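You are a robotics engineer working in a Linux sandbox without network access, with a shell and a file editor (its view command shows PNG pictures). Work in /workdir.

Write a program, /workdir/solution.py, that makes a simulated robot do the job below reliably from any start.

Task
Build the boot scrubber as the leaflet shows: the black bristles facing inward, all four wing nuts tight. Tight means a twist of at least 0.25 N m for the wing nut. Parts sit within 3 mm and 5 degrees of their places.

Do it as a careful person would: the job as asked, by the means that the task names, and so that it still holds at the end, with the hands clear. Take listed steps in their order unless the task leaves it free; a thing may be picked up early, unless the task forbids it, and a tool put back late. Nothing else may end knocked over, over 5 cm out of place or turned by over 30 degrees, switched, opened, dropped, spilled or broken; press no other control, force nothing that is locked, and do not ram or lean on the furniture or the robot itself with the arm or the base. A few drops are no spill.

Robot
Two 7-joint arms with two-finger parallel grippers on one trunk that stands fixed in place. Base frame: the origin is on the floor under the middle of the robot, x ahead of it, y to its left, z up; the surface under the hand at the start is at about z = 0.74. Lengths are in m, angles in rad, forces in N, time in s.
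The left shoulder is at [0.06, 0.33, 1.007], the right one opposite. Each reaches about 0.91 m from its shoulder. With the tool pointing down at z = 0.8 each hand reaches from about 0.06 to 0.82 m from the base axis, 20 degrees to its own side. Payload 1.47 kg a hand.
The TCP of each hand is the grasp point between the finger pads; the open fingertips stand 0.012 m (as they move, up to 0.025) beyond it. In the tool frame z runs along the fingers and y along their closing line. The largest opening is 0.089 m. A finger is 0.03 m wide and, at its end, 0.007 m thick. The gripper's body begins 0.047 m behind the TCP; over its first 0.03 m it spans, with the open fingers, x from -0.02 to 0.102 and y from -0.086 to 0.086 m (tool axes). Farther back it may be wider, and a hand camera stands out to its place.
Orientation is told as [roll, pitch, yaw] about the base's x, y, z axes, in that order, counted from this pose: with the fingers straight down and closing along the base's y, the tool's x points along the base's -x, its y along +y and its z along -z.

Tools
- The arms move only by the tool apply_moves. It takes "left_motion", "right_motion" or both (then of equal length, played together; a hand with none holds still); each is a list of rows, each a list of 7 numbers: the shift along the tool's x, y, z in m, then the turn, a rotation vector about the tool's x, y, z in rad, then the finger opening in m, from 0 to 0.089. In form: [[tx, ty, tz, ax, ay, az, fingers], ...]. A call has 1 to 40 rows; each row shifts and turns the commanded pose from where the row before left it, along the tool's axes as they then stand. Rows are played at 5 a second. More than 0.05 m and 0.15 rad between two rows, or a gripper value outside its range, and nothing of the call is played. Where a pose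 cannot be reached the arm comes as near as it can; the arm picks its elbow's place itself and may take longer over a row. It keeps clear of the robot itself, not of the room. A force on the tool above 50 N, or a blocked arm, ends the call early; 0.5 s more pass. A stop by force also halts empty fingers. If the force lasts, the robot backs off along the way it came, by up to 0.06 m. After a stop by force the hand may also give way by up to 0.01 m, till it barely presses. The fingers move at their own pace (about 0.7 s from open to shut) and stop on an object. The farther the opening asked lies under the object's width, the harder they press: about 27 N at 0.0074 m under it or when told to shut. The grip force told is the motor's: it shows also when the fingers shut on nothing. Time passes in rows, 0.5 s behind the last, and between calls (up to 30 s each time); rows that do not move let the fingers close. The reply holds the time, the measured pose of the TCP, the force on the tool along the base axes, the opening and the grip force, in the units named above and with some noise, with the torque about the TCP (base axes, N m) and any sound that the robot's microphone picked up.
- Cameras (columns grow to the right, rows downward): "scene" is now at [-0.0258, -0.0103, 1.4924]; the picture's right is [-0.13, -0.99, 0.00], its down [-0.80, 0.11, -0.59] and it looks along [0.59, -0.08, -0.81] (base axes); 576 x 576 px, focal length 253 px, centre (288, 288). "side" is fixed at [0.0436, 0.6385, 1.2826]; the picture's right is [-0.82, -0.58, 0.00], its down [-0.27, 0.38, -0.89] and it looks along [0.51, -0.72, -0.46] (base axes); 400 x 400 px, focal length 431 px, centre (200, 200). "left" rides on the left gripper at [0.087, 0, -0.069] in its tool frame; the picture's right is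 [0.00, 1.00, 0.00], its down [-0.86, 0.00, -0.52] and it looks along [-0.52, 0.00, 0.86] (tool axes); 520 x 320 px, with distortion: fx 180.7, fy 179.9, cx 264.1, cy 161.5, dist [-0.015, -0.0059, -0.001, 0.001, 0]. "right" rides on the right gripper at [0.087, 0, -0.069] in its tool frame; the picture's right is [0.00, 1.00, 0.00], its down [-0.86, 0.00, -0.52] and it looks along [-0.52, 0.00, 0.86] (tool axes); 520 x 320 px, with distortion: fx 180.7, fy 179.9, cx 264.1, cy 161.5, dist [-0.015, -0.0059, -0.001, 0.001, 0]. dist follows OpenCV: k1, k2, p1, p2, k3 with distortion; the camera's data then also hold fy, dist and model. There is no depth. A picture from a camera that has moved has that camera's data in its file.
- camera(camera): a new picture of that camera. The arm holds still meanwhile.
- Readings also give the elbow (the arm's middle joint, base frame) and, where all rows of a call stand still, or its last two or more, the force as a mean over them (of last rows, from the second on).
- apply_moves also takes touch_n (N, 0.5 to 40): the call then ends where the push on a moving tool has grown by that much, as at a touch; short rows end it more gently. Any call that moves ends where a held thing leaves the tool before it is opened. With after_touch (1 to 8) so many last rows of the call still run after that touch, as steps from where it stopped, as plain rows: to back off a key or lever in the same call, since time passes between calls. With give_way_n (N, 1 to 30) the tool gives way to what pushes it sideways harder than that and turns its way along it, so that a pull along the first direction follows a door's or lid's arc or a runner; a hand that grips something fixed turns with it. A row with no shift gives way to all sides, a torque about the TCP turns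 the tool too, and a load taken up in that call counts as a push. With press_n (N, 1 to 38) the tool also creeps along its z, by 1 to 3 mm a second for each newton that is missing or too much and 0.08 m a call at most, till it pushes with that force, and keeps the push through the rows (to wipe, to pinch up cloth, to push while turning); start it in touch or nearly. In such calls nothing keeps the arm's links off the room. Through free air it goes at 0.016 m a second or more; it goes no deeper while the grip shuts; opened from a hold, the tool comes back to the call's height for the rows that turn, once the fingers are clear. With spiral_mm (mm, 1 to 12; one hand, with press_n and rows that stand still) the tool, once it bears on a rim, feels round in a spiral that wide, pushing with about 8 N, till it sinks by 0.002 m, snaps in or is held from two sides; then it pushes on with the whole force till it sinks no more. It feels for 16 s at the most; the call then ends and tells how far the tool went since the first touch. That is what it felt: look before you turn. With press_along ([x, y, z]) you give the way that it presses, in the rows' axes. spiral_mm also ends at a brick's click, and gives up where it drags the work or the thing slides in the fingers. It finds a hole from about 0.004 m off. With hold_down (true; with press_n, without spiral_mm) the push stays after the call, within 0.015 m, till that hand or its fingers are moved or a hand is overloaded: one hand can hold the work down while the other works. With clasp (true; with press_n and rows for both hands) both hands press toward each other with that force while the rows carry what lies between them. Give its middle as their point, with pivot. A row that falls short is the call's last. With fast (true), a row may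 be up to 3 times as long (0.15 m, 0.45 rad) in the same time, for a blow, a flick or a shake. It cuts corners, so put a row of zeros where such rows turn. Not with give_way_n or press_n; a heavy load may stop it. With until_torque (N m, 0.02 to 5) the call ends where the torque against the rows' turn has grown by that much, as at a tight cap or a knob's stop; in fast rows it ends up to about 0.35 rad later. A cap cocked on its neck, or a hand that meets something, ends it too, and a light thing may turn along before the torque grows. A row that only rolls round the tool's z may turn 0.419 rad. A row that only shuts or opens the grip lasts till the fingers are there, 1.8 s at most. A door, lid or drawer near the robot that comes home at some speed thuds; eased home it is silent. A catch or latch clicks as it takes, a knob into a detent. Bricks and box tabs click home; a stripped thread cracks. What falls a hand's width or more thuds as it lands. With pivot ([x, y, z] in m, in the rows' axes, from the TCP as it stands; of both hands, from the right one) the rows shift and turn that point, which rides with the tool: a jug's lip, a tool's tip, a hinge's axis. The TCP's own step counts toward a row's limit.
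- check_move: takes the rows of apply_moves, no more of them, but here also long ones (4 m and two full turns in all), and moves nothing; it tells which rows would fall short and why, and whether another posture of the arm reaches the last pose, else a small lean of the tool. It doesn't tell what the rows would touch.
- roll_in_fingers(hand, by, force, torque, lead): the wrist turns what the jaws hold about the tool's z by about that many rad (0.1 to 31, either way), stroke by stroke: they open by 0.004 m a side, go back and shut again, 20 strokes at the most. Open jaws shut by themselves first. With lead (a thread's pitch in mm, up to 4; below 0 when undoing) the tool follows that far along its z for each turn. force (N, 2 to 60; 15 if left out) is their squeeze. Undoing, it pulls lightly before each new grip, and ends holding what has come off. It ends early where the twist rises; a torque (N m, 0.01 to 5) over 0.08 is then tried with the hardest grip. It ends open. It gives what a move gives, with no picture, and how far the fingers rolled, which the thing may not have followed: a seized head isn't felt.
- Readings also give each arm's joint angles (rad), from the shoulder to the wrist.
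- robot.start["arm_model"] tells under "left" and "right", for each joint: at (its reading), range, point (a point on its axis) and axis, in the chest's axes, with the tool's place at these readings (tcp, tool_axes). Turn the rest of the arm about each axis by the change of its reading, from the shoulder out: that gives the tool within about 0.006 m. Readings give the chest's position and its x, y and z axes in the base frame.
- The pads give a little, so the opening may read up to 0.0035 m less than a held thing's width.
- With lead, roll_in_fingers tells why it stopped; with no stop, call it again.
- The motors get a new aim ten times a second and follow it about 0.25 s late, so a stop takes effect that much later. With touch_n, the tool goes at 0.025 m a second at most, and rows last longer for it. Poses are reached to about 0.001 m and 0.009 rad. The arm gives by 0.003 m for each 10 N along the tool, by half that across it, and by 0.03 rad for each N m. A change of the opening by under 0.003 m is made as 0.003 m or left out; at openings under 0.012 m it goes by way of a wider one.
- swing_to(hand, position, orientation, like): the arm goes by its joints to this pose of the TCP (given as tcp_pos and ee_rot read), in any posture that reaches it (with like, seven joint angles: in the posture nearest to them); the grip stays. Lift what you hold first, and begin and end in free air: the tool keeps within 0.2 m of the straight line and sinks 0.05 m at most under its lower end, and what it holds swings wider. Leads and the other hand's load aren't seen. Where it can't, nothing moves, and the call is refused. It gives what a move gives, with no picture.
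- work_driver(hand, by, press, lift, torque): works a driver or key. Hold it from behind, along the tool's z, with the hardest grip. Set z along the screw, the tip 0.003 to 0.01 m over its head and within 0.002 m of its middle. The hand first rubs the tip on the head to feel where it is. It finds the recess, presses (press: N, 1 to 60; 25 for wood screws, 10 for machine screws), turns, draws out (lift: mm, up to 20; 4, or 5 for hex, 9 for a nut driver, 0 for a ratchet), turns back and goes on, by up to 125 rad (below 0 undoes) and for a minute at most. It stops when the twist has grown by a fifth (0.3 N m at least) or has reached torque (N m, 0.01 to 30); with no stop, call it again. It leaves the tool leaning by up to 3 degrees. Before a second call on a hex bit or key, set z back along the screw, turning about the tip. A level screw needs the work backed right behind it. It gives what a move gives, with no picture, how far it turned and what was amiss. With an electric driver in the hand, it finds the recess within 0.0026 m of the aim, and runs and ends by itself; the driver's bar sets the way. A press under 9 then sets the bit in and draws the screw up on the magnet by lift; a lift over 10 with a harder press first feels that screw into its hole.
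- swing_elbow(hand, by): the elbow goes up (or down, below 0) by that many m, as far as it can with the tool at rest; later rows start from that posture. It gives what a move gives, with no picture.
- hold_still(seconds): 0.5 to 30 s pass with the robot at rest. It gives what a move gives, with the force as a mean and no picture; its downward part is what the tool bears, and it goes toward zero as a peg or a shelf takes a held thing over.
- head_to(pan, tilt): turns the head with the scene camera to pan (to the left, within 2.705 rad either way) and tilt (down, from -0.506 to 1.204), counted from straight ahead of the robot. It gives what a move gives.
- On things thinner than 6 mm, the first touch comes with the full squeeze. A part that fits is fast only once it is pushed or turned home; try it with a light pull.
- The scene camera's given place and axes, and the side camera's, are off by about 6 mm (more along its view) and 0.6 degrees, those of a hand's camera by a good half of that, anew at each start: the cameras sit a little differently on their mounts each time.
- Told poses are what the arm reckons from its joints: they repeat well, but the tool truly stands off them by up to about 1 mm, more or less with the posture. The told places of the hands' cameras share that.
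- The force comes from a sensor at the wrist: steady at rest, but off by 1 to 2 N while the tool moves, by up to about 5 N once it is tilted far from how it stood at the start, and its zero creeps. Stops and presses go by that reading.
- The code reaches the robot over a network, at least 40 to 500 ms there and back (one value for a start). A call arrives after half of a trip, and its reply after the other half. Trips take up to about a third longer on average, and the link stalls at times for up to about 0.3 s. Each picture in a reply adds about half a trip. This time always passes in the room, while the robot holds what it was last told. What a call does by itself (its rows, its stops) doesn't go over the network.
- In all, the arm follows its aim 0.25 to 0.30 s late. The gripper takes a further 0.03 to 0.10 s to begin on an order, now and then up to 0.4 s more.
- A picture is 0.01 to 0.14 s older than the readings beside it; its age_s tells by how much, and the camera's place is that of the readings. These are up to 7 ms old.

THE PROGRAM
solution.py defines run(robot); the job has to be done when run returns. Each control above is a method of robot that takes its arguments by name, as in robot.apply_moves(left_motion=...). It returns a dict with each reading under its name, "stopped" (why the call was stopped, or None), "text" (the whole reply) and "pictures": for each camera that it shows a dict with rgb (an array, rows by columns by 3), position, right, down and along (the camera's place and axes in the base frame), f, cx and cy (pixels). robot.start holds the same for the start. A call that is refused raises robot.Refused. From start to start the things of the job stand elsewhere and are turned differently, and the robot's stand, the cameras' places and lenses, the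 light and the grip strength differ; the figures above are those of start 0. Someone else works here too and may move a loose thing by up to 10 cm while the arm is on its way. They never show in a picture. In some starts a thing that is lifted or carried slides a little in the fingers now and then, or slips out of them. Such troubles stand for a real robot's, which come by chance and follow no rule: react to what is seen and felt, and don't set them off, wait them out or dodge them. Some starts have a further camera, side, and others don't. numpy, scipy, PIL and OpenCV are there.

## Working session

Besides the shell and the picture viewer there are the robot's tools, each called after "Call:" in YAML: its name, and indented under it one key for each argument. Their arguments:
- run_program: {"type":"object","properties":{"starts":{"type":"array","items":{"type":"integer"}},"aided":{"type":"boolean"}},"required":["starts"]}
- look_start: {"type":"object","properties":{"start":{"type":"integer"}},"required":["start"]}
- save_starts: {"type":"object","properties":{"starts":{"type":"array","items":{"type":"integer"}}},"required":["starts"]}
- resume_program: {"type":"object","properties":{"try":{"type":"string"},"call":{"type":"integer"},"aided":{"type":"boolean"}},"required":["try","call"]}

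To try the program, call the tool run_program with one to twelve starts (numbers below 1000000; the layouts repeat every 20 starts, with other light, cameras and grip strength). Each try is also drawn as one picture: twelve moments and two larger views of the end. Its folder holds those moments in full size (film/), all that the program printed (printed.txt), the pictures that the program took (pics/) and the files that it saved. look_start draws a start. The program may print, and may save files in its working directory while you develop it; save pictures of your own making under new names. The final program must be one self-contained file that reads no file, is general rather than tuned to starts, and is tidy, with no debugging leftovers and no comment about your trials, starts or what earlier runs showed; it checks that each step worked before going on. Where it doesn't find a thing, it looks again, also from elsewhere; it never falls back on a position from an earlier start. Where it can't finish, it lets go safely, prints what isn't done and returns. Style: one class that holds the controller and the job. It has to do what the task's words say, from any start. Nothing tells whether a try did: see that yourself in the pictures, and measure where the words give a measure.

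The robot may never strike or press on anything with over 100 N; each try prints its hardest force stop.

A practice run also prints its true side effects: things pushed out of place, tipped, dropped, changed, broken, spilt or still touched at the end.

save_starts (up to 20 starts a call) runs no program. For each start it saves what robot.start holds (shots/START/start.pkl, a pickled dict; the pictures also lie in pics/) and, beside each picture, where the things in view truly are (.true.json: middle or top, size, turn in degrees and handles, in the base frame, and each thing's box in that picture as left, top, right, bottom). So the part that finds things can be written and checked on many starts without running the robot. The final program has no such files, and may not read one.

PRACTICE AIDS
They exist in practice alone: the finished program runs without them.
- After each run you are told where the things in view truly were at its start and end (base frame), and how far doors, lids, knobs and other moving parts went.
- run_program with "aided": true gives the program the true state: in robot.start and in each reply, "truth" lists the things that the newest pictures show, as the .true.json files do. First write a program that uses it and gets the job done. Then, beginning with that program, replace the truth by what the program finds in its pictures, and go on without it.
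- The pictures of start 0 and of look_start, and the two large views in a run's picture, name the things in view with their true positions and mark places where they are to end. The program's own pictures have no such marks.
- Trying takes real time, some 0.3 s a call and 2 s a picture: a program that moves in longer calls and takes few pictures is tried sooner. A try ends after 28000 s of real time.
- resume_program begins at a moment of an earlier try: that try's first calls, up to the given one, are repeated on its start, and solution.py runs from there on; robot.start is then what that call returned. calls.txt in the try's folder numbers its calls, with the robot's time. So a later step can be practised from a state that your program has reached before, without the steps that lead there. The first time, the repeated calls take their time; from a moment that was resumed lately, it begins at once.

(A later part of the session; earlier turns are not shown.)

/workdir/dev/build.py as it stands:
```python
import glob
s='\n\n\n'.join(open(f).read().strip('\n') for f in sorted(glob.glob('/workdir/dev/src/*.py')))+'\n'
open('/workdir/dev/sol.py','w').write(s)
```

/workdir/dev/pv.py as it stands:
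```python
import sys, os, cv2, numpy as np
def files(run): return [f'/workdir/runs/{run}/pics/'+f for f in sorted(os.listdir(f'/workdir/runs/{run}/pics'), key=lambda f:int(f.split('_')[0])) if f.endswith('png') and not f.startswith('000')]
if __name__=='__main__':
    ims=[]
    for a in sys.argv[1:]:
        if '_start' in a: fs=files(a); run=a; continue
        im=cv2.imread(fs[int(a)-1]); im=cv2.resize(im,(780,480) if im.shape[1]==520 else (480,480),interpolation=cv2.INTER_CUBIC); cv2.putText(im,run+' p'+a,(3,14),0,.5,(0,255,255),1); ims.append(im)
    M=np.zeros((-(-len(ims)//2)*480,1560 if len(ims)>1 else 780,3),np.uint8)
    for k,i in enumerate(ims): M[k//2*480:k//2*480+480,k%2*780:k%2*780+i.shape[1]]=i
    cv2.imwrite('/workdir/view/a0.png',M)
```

View /workdir/view/end34.png

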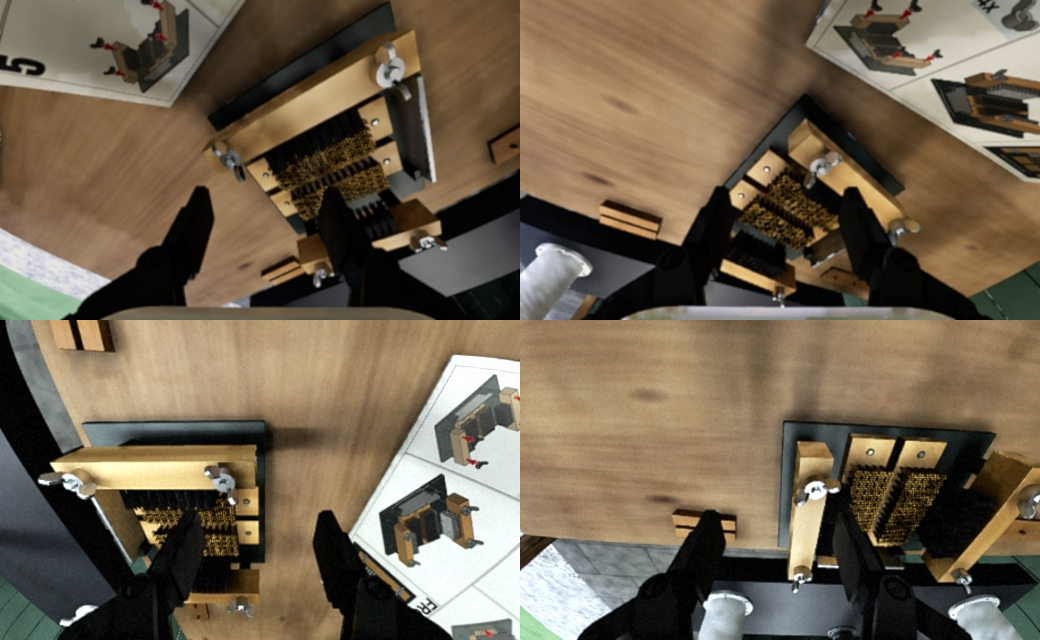

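```bash
cd /workdir/dev; python build.py; cp sol.py ../solution.py; cp -r src src_v10; python unused.py; md5sum ../solution.py; diff final_v9.py ../solution.py | grep '^>' | cut -c3- | head -70; grep -nE "open\(|pickle|truth|print\(" ../solution.py
```

```text
unused method __init__
unused top run
unused fields []
long []
23979b15c40888414fd91ad91abfda12  ../solution.py
# Points round the frame, in its axes, by which a nut can be carried: high at its corners, low farther out.
POSTS = np.array([(0.135 * x - 0.01, 0.135 * y, 0.17) for x in (-1, 1) for y in (-1, 1)]
                 + [(0.18 * x - 0.01, 0.18 * y, 0.09) for x in (-1, 0, 1) for y in (-1, 0, 1) if x or y])
# A spread of the ways that a fallen nut may roll, for each metre of its fall.
ROLLS = spin(np.outer(2.4 * np.arange(40), UP))[:, 0] * np.geomspace(0.3, 1.5, 40)[:, None]
# sag: the extra room below it on the way, as it may slide down in the fingers.
        axes=(1, 2), landings=(0, 25, 45, 90, 125), sag=0.02),
        slack=0.008, axes=(1, 2), landings=(0,), sag=0.02),
        slack=0.014, axes=(1, 2), landings=(0, 15, 30), sag=0.02),
        axes=(0, 1), landings=(0, 15, 30, 90, 140), sag=0.002),
    def get_set(self, hand, goals):
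        """Likewise for an empty hand, whose arm may first unwind its joints by parking."""
        if hand not in self.parked and self.can_follow(hand, goals):
            return True
        self.park(hand)
        return self.can_follow(hand, goals)

    def way(self, hand, start, goal, opening, held):
        """Poses that lead up, across and down, high enough to clear everything with the hand and what it holds."""
        cloud = self.cloud(held) if self.things else np.zeros((0, 3))
            loads = [shifted(tool @ held.hold, -UP * sag) for sag in (0, PARTS[held.kind].sag)] if held else []
        return poses[1:] or [goal]

    def travel(self, hand, goal, opening, held=None):
        """Goes to the goal over all that is in the way. Tells whether it got there."""
        poses = self.way(hand, self.tool(hand), goal, opening, held)
                    not check or self.get_set(hand, [grasp.tool, *sequels[key].poses])):
        as it lies, for a hand that can mount it, and rather not only for the one that had it last."""
            takers = [{hand for hand in hands if strain(hand, upright_tool(hand, spot + UP * 0.1, 3)) < 0.5}
                      for _, spot in spots]
            spots = [(cost + 2 * (now < 8 and able == {thing.hand}), spot) for (cost, spot), able in zip(spots, takers)
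                     if able and np.linalg.norm(spot - middle_of(thing)) > 0.05]
            spots.sort(key=lambda pair: pair[0])
    def peril(self, points):
        """The chances that a nut which fell from these points would end between the brushes or beyond fetching."""
        rolls = (points[:, None, 2:] - TABLE) * ROLLS
        bounces, ends = points[:, None] + 0.3 * rolls, points[:, None] + rolls
        caught = (abs(carry(inverse(self.frame.place), bounces)[..., :2] + (0.01, 0)) < 0.1).all(-1)
        return np.where(caught, 0.5, np.minimum(inside_bench(self.bench, ends), spare_reach(ends)) < 0).mean(-1)

        """Stops that keep a nut low, beside the frame and away from the bench's edges, as far as can be."""
        cloud, solids, twist = self.cloud(thing), hand_solids(45), arm_terms(hand, goal).twist
        posts = [upright_tool(hand, point, twist) for point in carry(self.frame.place, POSTS)]
        posts = [post for post in posts if strain(hand, post) < np.inf and room_for(solids, post, cloud) > 0.02]
        stops = [*posts, self.tool(hand), goal]
        @functools.cache
        def risk(a, b, straight):
            leg = hand, stops[a], stops[b]
            tools = (route(*leg, 0.035, 0.13) if straight else self.way(*leg, 0, thing)) + [stops[b]] * 5
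            return np.sum(0.01 + self.peril((np.array(tools) @ thing.hold)[:, :3, 3]))

        def total(order, straight):
            return sum(risk(a, b, straight) for a, b in zip((-2, *order), (*order, -1))), order

        best = total((), False)
        orders = (order for count in (1, 2, 3) for order in itertools.permutations(range(len(posts)), count))
        for least, order in sorted(total(order, True) for order in orders):
            if least >= best[0]:
                break
            best = min(best, total(order, False))
        return [posts[k] for k in best[1]]
        self.get_set(hand, [start])
        if not self.travel(hand, shifted(start, UP * 0.03), CLEAR):
            return 0.0
1799:        print(f"Not finished: {'; '.join(self.undone)}." if self.undone else "The boot scrubber is built.")
```

Call:
run_program:
  starts: [206,209,210,211,213,214,215,216,217,218,219,220]

```text
start 206: the program ran to its end; ended at 1334 s after 713 calls; force stops 0; side effects: none; picture: runs/035_start206/film.png
truly, at the start (base frame, m): scrubber frame middle [0.561, 0.03, 0.794], turned -90.0 degrees; sole brush middle [0.614, 0.236, 0.761], turned -107.0 degrees; side brush middle [0.647, 0.352, 0.76], turned 78.0 degrees; sole brush middle [0.599, -0.196, 0.761], turned 93.0 degrees; side brush middle [0.688, -0.343, 0.76], turned -22.0 degrees; mud bar middle [0.447, 0.312, 0.766], turned -94.0 degrees; wing nut middle [0.393, -0.093, 0.751], turned 125.0 degrees; wing nut middle [0.419, -0.366, 0.754], turned 24.0 degrees; wing nut middle [0.543, -0.266, 0.751], turned 45.0 degrees; wing nut middle [0.573, -0.469, 0.751], turned -5.0 degrees; peg board middle [0.437, -0.264, 0.748], turned -80.0 degrees; slotted rest middle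 [0.447, 0.312, 0.748], turned -94.0 degrees
truly, at the end (base frame, m): scrubber frame middle [0.561, 0.03, 0.794], turned -90.0 degrees; sole brush middle [0.575, 0.061, 0.773], turned -90.0 degrees; side brush middle [0.574, 0.121, 0.812], turned -90.0 degrees; sole brush middle [0.574, -0.001, 0.773], turned 90.0 degrees; side brush middle [0.574, -0.062, 0.812], turned 90.0 degrees; mud bar middle [0.464, 0.031, 0.774], turned -90.0 degrees; wing nut middle [0.509, 0.135, 0.843], turned 122.0 degrees; wing nut middle [0.639, 0.135, 0.843], turned -29.0 degrees; wing nut middle [0.509, -0.075, 0.843], turned 34.0 degrees; wing nut middle [0.639, -0.075, 0.843], turned 2.0 degrees; slotted rest middle [0.447, 0.312, 0.748], turned -94.0 degrees; peg board middle [0.446, -0.263, 0.748], turned -76.0 degrees
The boot scrubber is built.

start 209: the program ran to its end; ended at 1737 s after 811 calls; force stops 0; side effects: none; picture: runs/035_start209/film.png
truly, at the start (base frame, m): scrubber frame middle [0.488, 0.031, 0.794], turned -96.0 degrees; sole brush middle [0.564, 0.249, 0.761], turned -98.0 degrees; side brush middle [0.434, 0.407, 0.76], turned -7.0 degrees; sole brush middle [0.485, -0.176, 0.761], turned -87.0 degrees; side brush middle [0.508, -0.283, 0.76], turned -77.0 degrees; mud bar middle [0.349, 0.294, 0.766], turned -96.0 degrees; wing nut middle [0.384, -0.365, 0.754], turned -18.0 degrees; wing nut middle [0.318, -0.015, 0.751], turned 93.0 degrees; wing nut middle [0.438, -0.407, 0.751], turned -31.0 degrees; wing nut middle [0.495, -0.387, 0.751], turned -106.0 degrees; peg board middle [0.349, -0.255, 0.748], turned -90.0 degrees; scrubber leaflet middle [0.747, -0.081, 0.873], turned -86.0 degrees
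truly, at the end (base frame, m): scrubber frame middle [0.488, 0.031, 0.794], turned -96.0 degrees; sole brush middle [0.504, 0.06, 0.773], turned -96.0 degrees; side brush middle [0.511, 0.12, 0.812], turned -96.0 degrees; sole brush middle [0.498, -0.002, 0.773], turned -96.0 degrees; side brush middle [0.491, -0.062, 0.812], turned 84.0 degrees; mud bar middle [0.391, 0.041, 0.774], turned -96.0 degrees; wing nut middle [0.447, 0.141, 0.843], turned 55.0 degrees; wing nut middle [0.425, -0.068, 0.843], turned 57.0 degrees; wing nut middle [0.576, 0.127, 0.843], turned -2.0 degrees; wing nut middle [0.554, -0.082, 0.843], turned -93.0 degrees; slotted rest middle [0.348, 0.294, 0.748], turned -96.0 degrees; peg board middle [0.349, -0.255, 0.748], turned -90.0 degrees
The boot scrubber is built.

start 210: the program ran to its end; ended at 1341 s after 697 calls; force stops 0; side effects: none; picture: runs/035_start210/film.png
truly, at the start (base frame, m): scrubber frame middle [0.394, 0.133, 0.794], turned -89.0 degrees; sole brush middle [0.451, 0.328, 0.761], turned -94.0 degrees; side brush middle [0.502, 0.421, 0.76], turned -92.0 degrees; sole brush middle [0.438, -0.057, 0.761], turned -89.0 degrees; side brush middle [0.405, -0.264, 0.76], turned -2.0 degrees; mud bar middle [0.304, 0.443, 0.766], turned -89.0 degrees; wing nut middle [0.253, 0.022, 0.751], turned 86.0 degrees; wing nut middle [0.347, -0.185, 0.749], turned -90.0 degrees; wing nut middle [0.259, -0.184, 0.751], turned -164.0 degrees; wing nut middle [0.52, -0.28, 0.751], turned 94.0 degrees; peg board middle [0.305, -0.2, 0.748], turned -89.0 degrees; slotted rest middle [0.304, 0.443, 0.748], turned -89.0 degrees; scrubber leaflet middle [0.678, 0.027, 0.873], turned -95.0 degrees
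truly, at the end (base frame, m): scrubber frame middle [0.394, 0.133, 0.794], turned -89.0 degrees; sole brush middle [0.407, 0.164, 0.773], turned -90.0 degrees; side brush middle [0.407, 0.225, 0.812], turned -89.0 degrees; sole brush middle [0.408, 0.102, 0.773], turned -89.0 degrees; side brush middle [0.409, 0.042, 0.812], turned 90.0 degrees; mud bar middle [0.297, 0.133, 0.774], turned -90.0 degrees; wing nut middle [0.343, 0.028, 0.843], turned 59.0 degrees; wing nut middle [0.471, 0.239, 0.843], turned -112.0 degrees; wing nut middle [0.341, 0.238, 0.843], turned -143.0 degrees; wing nut middle [0.473, 0.029, 0.843], turned 99.0 degrees; slotted rest middle [0.304, 0.443, 0.748], turned -89.0 degrees; peg board middle [0.302, -0.202, 0.748], turned -89.0 degrees
The boot scrubber is built.

start 211: the program ran to its end; ended at 1344 s after 656 calls; force stops 0; side effects: none; picture: runs/035_start211/film.png
truly, at the start (base frame, m): scrubber frame middle [0.639, 0.086, 0.794], turned 88.0 degrees; sole brush middle [0.612, 0.497, 0.761], turned 83.0 degrees; side brush middle [0.626, 0.294, 0.76], turned -101.0 degrees; sole brush middle [0.67, -0.192, 0.761], turned -76.0 degrees; side brush middle [0.626, -0.323, 0.76], turned 110.0 degrees; mud bar middle [0.467, 0.265, 0.766], turned -72.0 degrees; wing nut middle [0.44, 0.038, 0.751], turned 19.0 degrees; wing nut middle [0.531, -0.122, 0.751], turned 67.0 degrees; wing nut middle [0.401, -0.13, 0.749], turned -95.0 degrees; wing nut middle [0.405, -0.021, 0.751], turned -27.0 degrees; peg board middle [0.447, -0.203, 0.748], turned -92.0 degrees; slotted rest middle [0.467, 0.265, 0.748], turned -72.0 degrees
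truly, at the end (base frame, m): scrubber frame middle [0.639, 0.086, 0.794], turned 88.0 degrees; sole brush middle [0.628, 0.117, 0.773], turned 88.0 degrees; side brush middle [0.63, 0.178, 0.812], turned -92.0 degrees; sole brush middle [0.626, 0.055, 0.773], turned -92.0 degrees; side brush middle [0.623, -0.005, 0.812], turned 88.0 degrees; mud bar middle [0.736, 0.082, 0.774], turned -92.0 degrees; wing nut middle [0.565, 0.194, 0.843], turned 6.0 degrees; wing nut middle [0.695, 0.189, 0.843], turned 67.0 degrees; wing nut middle [0.688, -0.021, 0.843], turned -146.0 degrees; wing nut middle [0.558, -0.016, 0.843], turned -56.0 degrees; slotted rest middle [0.467, 0.265, 0.748], turned -73.0 degrees
The boot scrubber is built.

start 213: the program ran to its end; ended at 1383 s after 696 calls; force stops 0; side effects: none; picture: runs/035_start213/film.png
truly, at the start (base frame, m): scrubber frame middle [0.411, 0.08, 0.794], turned -89.0 degrees; sole brush middle [0.477, 0.322, 0.761], turned -130.0 degrees; side brush middle [0.504, 0.465, 0.76], turned -95.0 degrees; sole brush middle [0.588, 0.083, 0.761], turned -1.0 degrees; side brush middle [0.512, -0.189, 0.76], turned -85.0 degrees; mud bar middle [0.341, 0.336, 0.766], turned -95.0 degrees; wing nut middle [0.368, -0.232, 0.759], turned 114.0 degrees; wing nut middle [0.526, -0.309, 0.751], turned -172.0 degrees; wing nut middle [0.481, -0.256, 0.751], turned 166.0 degrees; wing nut middle [0.411, -0.391, 0.751], turned 100.0 degrees; peg board middle [0.357, -0.199, 0.748], turned -93.0 degrees; slotted rest middle [0.341, 0.336, 0.748], turned -95.0 degrees; scrubber leaflet middle [0.779, 0.064, 0.873], turned -100.0 degrees
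truly, at the end (base frame, m): scrubber frame middle [0.411, 0.08, 0.794], turned -89.0 degrees; sole brush middle [0.423, 0.11, 0.773], turned -89.0 degrees; side brush middle [0.423, 0.17, 0.812], turned -89.0 degrees; sole brush middle [0.424, 0.048, 0.773], turned -89.0 degrees; side brush middle [0.424, -0.011, 0.812], turned 91.0 degrees; mud bar middle [0.313, 0.079, 0.774], turned -90.0 degrees; wing nut middle [0.357, 0.184, 0.843], turned 123.0 degrees; wing nut middle [0.36, -0.026, 0.843], turned -146.0 degrees; wing nut middle [0.49, -0.024, 0.843], turned 160.0 degrees; wing nut middle [0.487, 0.186, 0.843], turned 125.0 degrees; slotted rest middle [0.341, 0.336, 0.748], turned -94.0 degrees; peg board middle [0.356, -0.199, 0.748], turned -93.0 degrees
The boot scrubber is built.

start 214: the program ran to its end; ended at 1205 s after 627 calls; force stops 0; side effects: none; picture: runs/035_start214/film.png
truly, at the start (base frame, m): scrubber frame middle [0.405, -0.081, 0.794], turned -91.0 degrees; sole brush middle [0.482, 0.127, 0.761], turned 102.0 degrees; side brush middle [0.478, 0.264, 0.76], turned -59.0 degrees; sole brush middle [0.431, -0.309, 0.761], turned -88.0 degrees; side brush middle [0.449, -0.471, 0.76], turned 171.0 degrees; mud bar middle [0.278, 0.214, 0.766], turned -94.0 degrees; wing nut middle [0.285, -0.519, 0.751], turned 165.0 degrees; wing nut middle [0.245, -0.217, 0.751], turned 62.0 degrees; wing nut middle [0.248, -0.385, 0.751], turned 108.0 degrees; wing nut middle [0.298, -0.298, 0.759], turned 79.0 degrees; peg board middle [0.299, -0.355, 0.748], turned -90.0 degrees; slotted rest middle [0.278, 0.214, 0.748], turned -94.0 degrees
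truly, at the end (base frame, m): scrubber frame middle [0.405, -0.081, 0.794], turned -92.0 degrees; sole brush middle [0.419, -0.051, 0.773], turned 89.0 degrees; side brush middle [0.42, 0.009, 0.812], turned -92.0 degrees; sole brush middle [0.417, -0.113, 0.773], turned -91.0 degrees; side brush middle [0.415, -0.173, 0.812], turned 88.0 degrees; mud bar middle [0.307, -0.079, 0.774], turned -91.0 degrees; wing nut middle [0.35, -0.185, 0.843], turned -146.0 degrees; wing nut middle [0.355, 0.025, 0.843], turned 65.0 degrees; wing nut middle [0.48, -0.188, 0.843], turned 127.0 degrees; wing nut middle [0.485, 0.022, 0.843], turned 99.0 degrees; peg board middle [0.299, -0.355, 0.748], turned -90.0 degrees; slotted rest middle [0.278, 0.214, 0.748], turned -94.0 degrees
The boot scrubber is built.

start 215: the program ran to its end; ended at 1403 s after 690 calls; force stops 0; side effects: none; picture: runs/035_start215/film.png
truly, at the start (base frame, m): scrubber frame middle [0.546, 0.072, 0.794], turned -93.0 degrees; sole brush middle [0.624, 0.303, 0.761], turned -82.0 degrees; side brush middle [0.551, 0.394, 0.76], turned -97.0 degrees; sole brush middle [0.596, -0.144, 0.761], turned -73.0 degrees; side brush middle [0.607, -0.305, 0.76], turned -147.0 degrees; mud bar middle [0.393, 0.325, 0.766], turned -102.0 degrees; wing nut middle [0.389, 0.131, 0.751], turned 134.0 degrees; wing nut middle [0.48, -0.382, 0.751], turned -101.0 degrees; wing nut middle [0.458, -0.219, 0.748], turned 93.0 degrees; wing nut middle [0.336, -0.226, 0.751], turned 91.0 degrees; peg board middle [0.407, -0.203, 0.748], turned -95.0 degrees; slotted rest middle [0.393, 0.325, 0.748], turned -102.0 degrees
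truly, at the end (base frame, m): scrubber frame middle [0.546, 0.072, 0.794], turned -93.0 degrees; sole brush middle [0.561, 0.102, 0.773], turned -93.0 degrees; side brush middle [0.565, 0.162, 0.812], turned -93.0 degrees; sole brush middle [0.557, 0.04, 0.773], turned -94.0 degrees; side brush middle [0.554, -0.019, 0.812], turned 86.0 degrees; mud bar middle [0.449, 0.078, 0.774], turned -93.0 degrees; wing nut middle [0.63, 0.172, 0.843], turned 120.0 degrees; wing nut middle [0.617, -0.038, 0.843], turned -92.0 degrees; wing nut middle [0.5, 0.18, 0.843], turned -120.0 degrees; wing nut middle [0.488, -0.03, 0.843], turned 91.0 degrees; slotted rest middle [0.393, 0.325, 0.748], turned -103.0 degrees; peg board middle [0.407, -0.203, 0.748], turned -95.0 degrees
The boot scrubber is built.

start 216: the program ran to its end; ended at 1436 s after 644 calls; force stops 0; side effects: none; picture: runs/035_start216/film.png
truly, at the start (base frame, m): scrubber frame middle [0.501, 0.034, 0.794], turned -97.0 degrees; sole brush middle [0.499, 0.23, 0.761], turned -93.0 degrees; side brush middle [0.635, 0.372, 0.76], turned -20.0 degrees; sole brush middle [0.539, -0.18, 0.761], turned -79.0 degrees; side brush middle [0.597, -0.273, 0.76], turned -90.0 degrees; mud bar middle [0.327, 0.313, 0.766], turned -94.0 degrees; wing nut middle [0.571, -0.345, 0.751], turned 53.0 degrees; wing nut middle [0.501, -0.436, 0.751], turned -63.0 degrees; wing nut middle [0.364, -0.34, 0.759], turned -49.0 degrees; wing nut middle [0.327, -0.428, 0.751], turned -123.0 degrees; peg board middle [0.365, -0.271, 0.748], turned -90.0 degrees; slotted rest middle [0.327, 0.313, 0.748], turned -94.0 degrees
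truly, at the end (base frame, m): scrubber frame middle [0.501, 0.034, 0.794], turned -97.0 degrees; sole brush middle [0.517, 0.064, 0.773], turned -97.0 degrees; side brush middle [0.524, 0.123, 0.812], turned -96.0 degrees; sole brush middle [0.51, 0.002, 0.773], turned -96.0 degrees; side brush middle [0.503, -0.058, 0.812], turned 83.0 degrees; mud bar middle [0.403, 0.045, 0.774], turned -96.0 degrees; wing nut middle [0.565, -0.079, 0.843], turned 55.0 degrees; wing nut middle [0.436, -0.064, 0.843], turned -35.0 degrees; wing nut middle [0.59, 0.13, 0.843], turned -40.0 degrees; wing nut middle [0.461, 0.145, 0.843], turned -97.0 degrees; slotted rest middle [0.328, 0.313, 0.748], turned -94.0 degrees; peg board middle [0.366, -0.271, 0.748], turned -90.0 degrees
The boot scrubber is built.

start 217: the program ran to its end; ended at 1274 s after 627 calls; force stops 0; side effects: none; picture: runs/035_start217/film.png
truly, at the start (base frame, m): scrubber frame middle [0.505, 0.084, 0.794], turned 175.0 degrees; sole brush middle [0.6, 0.279, 0.761], turned -92.0 degrees; side brush middle [0.513, 0.426, 0.76], turned 161.0 degrees; sole brush middle [0.592, -0.117, 0.761], turned -82.0 degrees; side brush middle [0.555, -0.214, 0.76], turned -95.0 degrees; mud bar middle [0.399, 0.298, 0.766], turned -68.0 degrees; wing nut middle [0.505, -0.296, 0.751], turned 40.0 degrees; wing nut middle [0.345, -0.106, 0.751], turned -2.0 degrees; wing nut middle [0.699, -0.185, 0.751], turned 162.0 degrees; wing nut middle [0.328, -0.265, 0.751], turned -132.0 degrees; peg board middle [0.399, -0.205, 0.748], turned -90.0 degrees; slotted rest middle [0.399, 0.298, 0.748], turned -68.0 degrees
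truly, at the end (base frame, m): scrubber frame middle [0.505, 0.084, 0.794], turned 175.0 degrees; sole brush middle [0.535, 0.068, 0.773], turned 175.0 degrees; side brush middle [0.596, 0.063, 0.812], turned 175.0 degrees; sole brush middle [0.473, 0.074, 0.773], turned -5.0 degrees; side brush middle [0.413, 0.08, 0.812], turned -5.0 degrees; mud bar middle [0.513, 0.181, 0.774], turned -5.0 degrees; wing nut middle [0.405, 0.145, 0.843], turned 67.0 degrees; wing nut middle [0.614, 0.127, 0.843], turned 2.0 degrees; wing nut middle [0.604, -0.002, 0.843], turned 153.0 degrees; wing nut middle [0.394, 0.015, 0.843], turned -115.0 degrees; slotted rest middle [0.399, 0.298, 0.748], turned -68.0 degrees; peg board middle [0.399, -0.205, 0.748], turned -90.0 degrees
The boot scrubber is built.

start 218: the program ran to its end; ended at 1291 s after 633 calls; force stops 0; side effects: none; picture: runs/035_start218/film.png
truly, at the start (base frame, m): scrubber frame middle [0.544, 0.041, 0.794], turned -90.0 degrees; sole brush middle [0.661, 0.253, 0.761], turned -106.0 degrees; side brush middle [0.76, 0.395, 0.76], turned -62.0 degrees; sole brush middle [0.591, -0.162, 0.761], turned -92.0 degrees; side brush middle [0.589, -0.271, 0.76], turned -89.0 degrees; mud bar middle [0.437, 0.268, 0.766], turned -103.0 degrees; wing nut middle [0.403, -0.08, 0.751], turned 90.0 degrees; wing nut middle [0.505, -0.405, 0.751], turned -83.0 degrees; wing nut middle [0.638, -0.38, 0.751], turned -63.0 degrees; wing nut middle [0.447, -0.411, 0.751], turned 17.0 degrees; slotted rest middle [0.437, 0.268, 0.748], turned -103.0 degrees; peg board middle [0.449, -0.255, 0.748], turned -90.0 degrees
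truly, at the end (base frame, m): scrubber frame middle [0.544, 0.041, 0.794], turned -90.0 degrees; sole brush middle [0.557, 0.071, 0.773], turned -90.0 degrees; side brush middle [0.558, 0.131, 0.812], turned -90.0 degrees; sole brush middle [0.557, 0.009, 0.773], turned -90.0 degrees; side brush middle [0.556, -0.05, 0.812], turned 90.0 degrees; mud bar middle [0.446, 0.041, 0.774], turned -90.0 degrees; wing nut middle [0.491, -0.064, 0.843], turned 72.0 degrees; wing nut middle [0.492, 0.146, 0.843], turned -53.0 degrees; wing nut middle [0.622, 0.145, 0.843], turned 39.0 degrees; slotted rest middle [0.437, 0.268, 0.748], turned -104.0 degrees; peg board middle [0.449, -0.255, 0.748], turned -90.0 degrees
The boot scrubber is built.

start 219: the program ran to its end; ended at 1244 s after 632 calls; force stops 0; side effects: none; picture: runs/035_start219/film.png
truly, at the start (base frame, m): scrubber frame middle [0.507, -0.007, 0.794], turned -87.0 degrees; sole brush middle [0.559, 0.212, 0.761], turned -86.0 degrees; side brush middle [0.574, 0.374, 0.76], turned -166.0 degrees; sole brush middle [0.489, -0.217, 0.761], turned -80.0 degrees; side brush middle [0.474, -0.369, 0.76], turned 23.0 degrees; mud bar middle [0.388, 0.289, 0.766], turned -83.0 degrees; wing nut middle [0.36, -0.05, 0.751], turned -95.0 degrees; wing nut middle [0.596, -0.359, 0.751], turned 56.0 degrees; wing nut middle [0.302, -0.024, 0.751], turned 121.0 degrees; wing nut middle [0.282, -0.405, 0.751], turned -135.0 degrees; peg board middle [0.349, -0.305, 0.748], turned -90.0 degrees; slotted rest middle [0.388, 0.289, 0.748], turned -83.0 degrees
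truly, at the end (base frame, m): scrubber frame middle [0.507, -0.007, 0.794], turned -87.0 degrees; sole brush middle [0.519, 0.024, 0.773], turned -87.0 degrees; side brush middle [0.514, 0.085, 0.812], turned -86.0 degrees; sole brush middle [0.522, -0.038, 0.773], turned -87.0 degrees; side brush middle [0.525, -0.097, 0.812], turned 93.0 degrees; mud bar middle [0.41, -0.012, 0.774], turned -87.0 degrees; wing nut middle [0.461, -0.115, 0.843], turned -143.0 degrees; wing nut middle [0.591, -0.107, 0.843], turned 67.0 degrees; wing nut middle [0.449, 0.095, 0.843], turned 126.0 degrees; wing nut middle [0.578, 0.103, 0.843], turned -168.0 degrees; peg board middle [0.349, -0.305, 0.748], turned -90.0 degrees; slotted rest middle [0.387, 0.289, 0.748], turned -83.0 degrees
The boot scrubber is built.

start 220: the program ran to its end; ended at 1278 s after 644 calls; force stops 0; side effects: none; picture: runs/035_start220/film.png
truly, at the start (base frame, m): scrubber frame middle [0.481, -0.053, 0.794], turned -1.0 degrees; sole brush middle [0.565, 0.186, 0.761], turned -85.0 degrees; side brush middle [0.574, 0.292, 0.76], turned -78.0 degrees; sole brush middle [0.552, -0.247, 0.761], turned 98.0 degrees; side brush middle [0.693, -0.387, 0.76], turned -120.0 degrees; mud bar middle [0.392, 0.215, 0.766], turned -101.0 degrees; wing nut middle [0.663, -0.006, 0.751], turned -67.0 degrees; wing nut middle [0.347, -0.342, 0.751], turned 59.0 degrees; wing nut middle [0.343, -0.232, 0.751], turned -80.0 degrees; wing nut middle [0.408, -0.5, 0.751], turned 67.0 degrees; peg board middle [0.399, -0.305, 0.748], turned -90.0 degrees; slotted rest middle [0.392, 0.215, 0.748], turned -101.0 degrees
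truly, at the end (base frame, m): scrubber frame middle [0.481, -0.053, 0.794], turned -1.0 degrees; sole brush middle [0.45, -0.041, 0.773], turned 179.0 degrees; side brush middle [0.39, -0.04, 0.812], turned -1.0 degrees; sole brush middle [0.513, -0.042, 0.773], turned 179.0 degrees; side brush middle [0.573, -0.042, 0.812], turned 179.0 degrees; mud bar middle [0.48, -0.151, 0.774], turned 179.0 degrees; wing nut middle [0.587, 0.022, 0.843], turned -90.0 degrees; wing nut middle [0.377, 0.026, 0.843], turned 91.0 degrees; wing nut middle [0.375, -0.104, 0.843], turned -81.0 degrees; wing nut middle [0.585, -0.108, 0.843], turned 93.0 degrees; peg board middle [0.399, -0.305, 0.748], turned -90.0 degrees; slotted rest middle [0.392, 0.214, 0.748], turned -101.0 degrees
The boot scrubber is built.
```

```bash
cd /workdir/dev; python - <<'EOF'
import pv,numpy as np
from PIL import Image
F=pv.files('035_start218'); Image.fromarray(np.hstack([np.array(Image.open(f).convert('RGB')) for f in F[-2:]])).save('/workdir/view/end35.png')
EOF
for f in ../runs/034*/log.txt; do grep -A4 "left the tool" $f | grep -oE "carry_to = False +(wing nut|sole brush|side brush|mud bar)"; done | sort | uniq -c; cat ../runs/034*/log.txt | grep -c "left the tool"; md5sum ../solution.py ../runs/035_start220/solution.py; head -c $(wc -c < sol.py) ../runs/034_start181/solution.py | md5sum
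```

```text
      1 carry_to = False  mud bar
      3 carry_to = False  sole brush
      4 carry_to = False  wing nut
19
23979b15c40888414fd91ad91abfda12  ../solution.py
23979b15c40888414fd91ad91abfda12  ../runs/035_start220/solution.py
23979b15c40888414fd91ad91abfda12  -
```

View /workdir/view/end35.png

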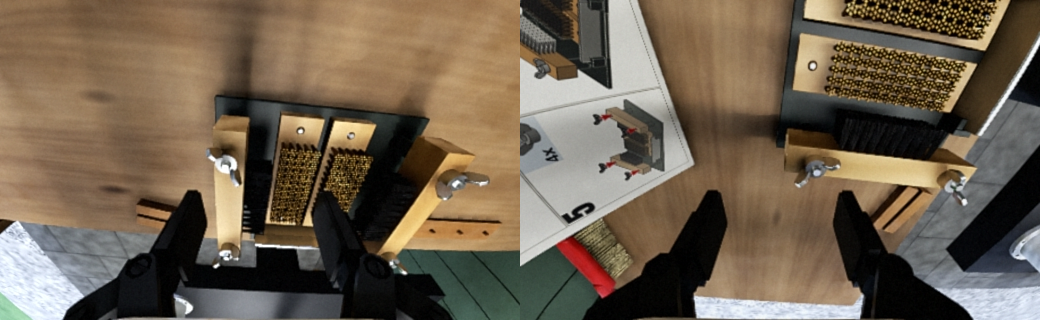

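```bash
cd /workdir && md5sum solution.py dev/sol.py && python3 -m py_compile solution.py && wc -l solution.py && grep -nE "^class |^def |^import |^from " solution.py && echo "--- file/truth use:" && grep -nE "open\(|imwrite|imread|pickle|truth|np\.load|np\.save" solution.py; echo "--- prints:"; grep -n "print(" solution.py
```

```text
23979b15c40888414fd91ad91abfda12  solution.py
23979b15c40888414fd91ad91abfda12  dev/sol.py
1805 solution.py
2:import functools
3:import itertools
4:from types import SimpleNamespace as Record
6:import cv2
7:import numpy as np
8:from scipy import ndimage
9:from scipy.optimize import least_squares
10:from scipy.spatial import KDTree
11:from scipy.spatial.transform import Rotation
47:def spin(rotation_vector):
53:def pose(point=(0, 0, 0), axes=np.eye(3)):
59:def flat(x, y, z, yaw=0.0):
63:def shifted(place, by):
67:def nudged(place, change):
72:def carry(place, points):
76:def unit(vectors):
80:def inverse(place):
84:def tilt(place):
88:def swing(start, end):
94:def gap(a, b):
102:def prism(outline, low, high, look, order=(0, 1, 2), crisp=True):
119:def block(x, y, z, look, crisp=True):
123:def rod(x, y, radius, z, look, crisp=True, sides=16):
128:def moved(solid, place):
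134:def depth_in(solid, points):
138:def hidden(points, eye, solids):
150:def skin(solids, spacing):
172:def seams(solids, spacing):
187:def shape(solids, spacing, seam_spacing=0.004, rolls=(0,)):
197:def make_shapes():
232:def fingertip(width):
237:def finger_solids(width):
246:def hand_solids(millimetres):
256:def hand_points(opening):
262:def make_view(picture, correction):
277:def project(view, points, place=None):
283:def ground(view, pixels, height):
289:def sample(image, pixels, blend=cv2.INTER_LINEAR):
294:def paint(image, view, solid, place, value):
303:def mask_hand(view, tool, width):
312:def expected_looks(view, bench, things):
328:def find_edges(view, model, place, reach, screens=()):
363:def fit_edges(views, model, place, spread, reaches=(4, 2.5, 1.5), screens=(), mount=None, in_sight=0.0):
410:def colours(view):
416:def against_bench(view, expected):
431:def tint_odds(view, expected):
449:def evidence(view, model, bench, things):
465:def sights(model, directions=300):
486:def spread_over(weights, count):
491:def match(clues, model, places, distances):
519:def likeness(clues, model, place):
525:def guess_places(clues, model, attitudes, floors, near, radius, rng):
551:def climb(clues, model, places, freedom, rng, lines=40):
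575:def locate(views, model, near, radius, bench, others, rng, floors, loose=False):
591:def find_hand_brush(view):
603:def inside_bench(bench, points):
608:def find_bench(view):
667:def middle_of(thing):
671:def right_way_up(kind, place):
678:def laid_flat(kind, place):
686:def shoulder(hand):
690:def spare_reach(points):
695:def arm_terms(hand, tool):
705:def upright_tool(hand, point, twist):
711:def strain(hand, tool):
721:def within_reach(hand, tool):
726:def eased(steps):
732:def line(start, goal, step):
739:def route(hand, start, goal, step, turn):
748:def rows_through(start, poses, width, longest=(0.048, 0.145)):
760:def cloud_of(things):
764:def fence(bench):
772:def room_for(solids, place, cloud, floor=True):
786:def crowding(tool, width, cloud):
795:def roomiest(options, width, cloud):
806:def approaches(thing):
820:def squared(hold, axis, width):
827:def grasps(thing):
853:def scoops(nut):
873:class Scrubber:
1804:def run(robot):
--- file/truth use:
--- prints:
1799:        print(f"Not finished: {'; '.join(self.undone)}." if self.undone else "The boot scrubber is built.")
```

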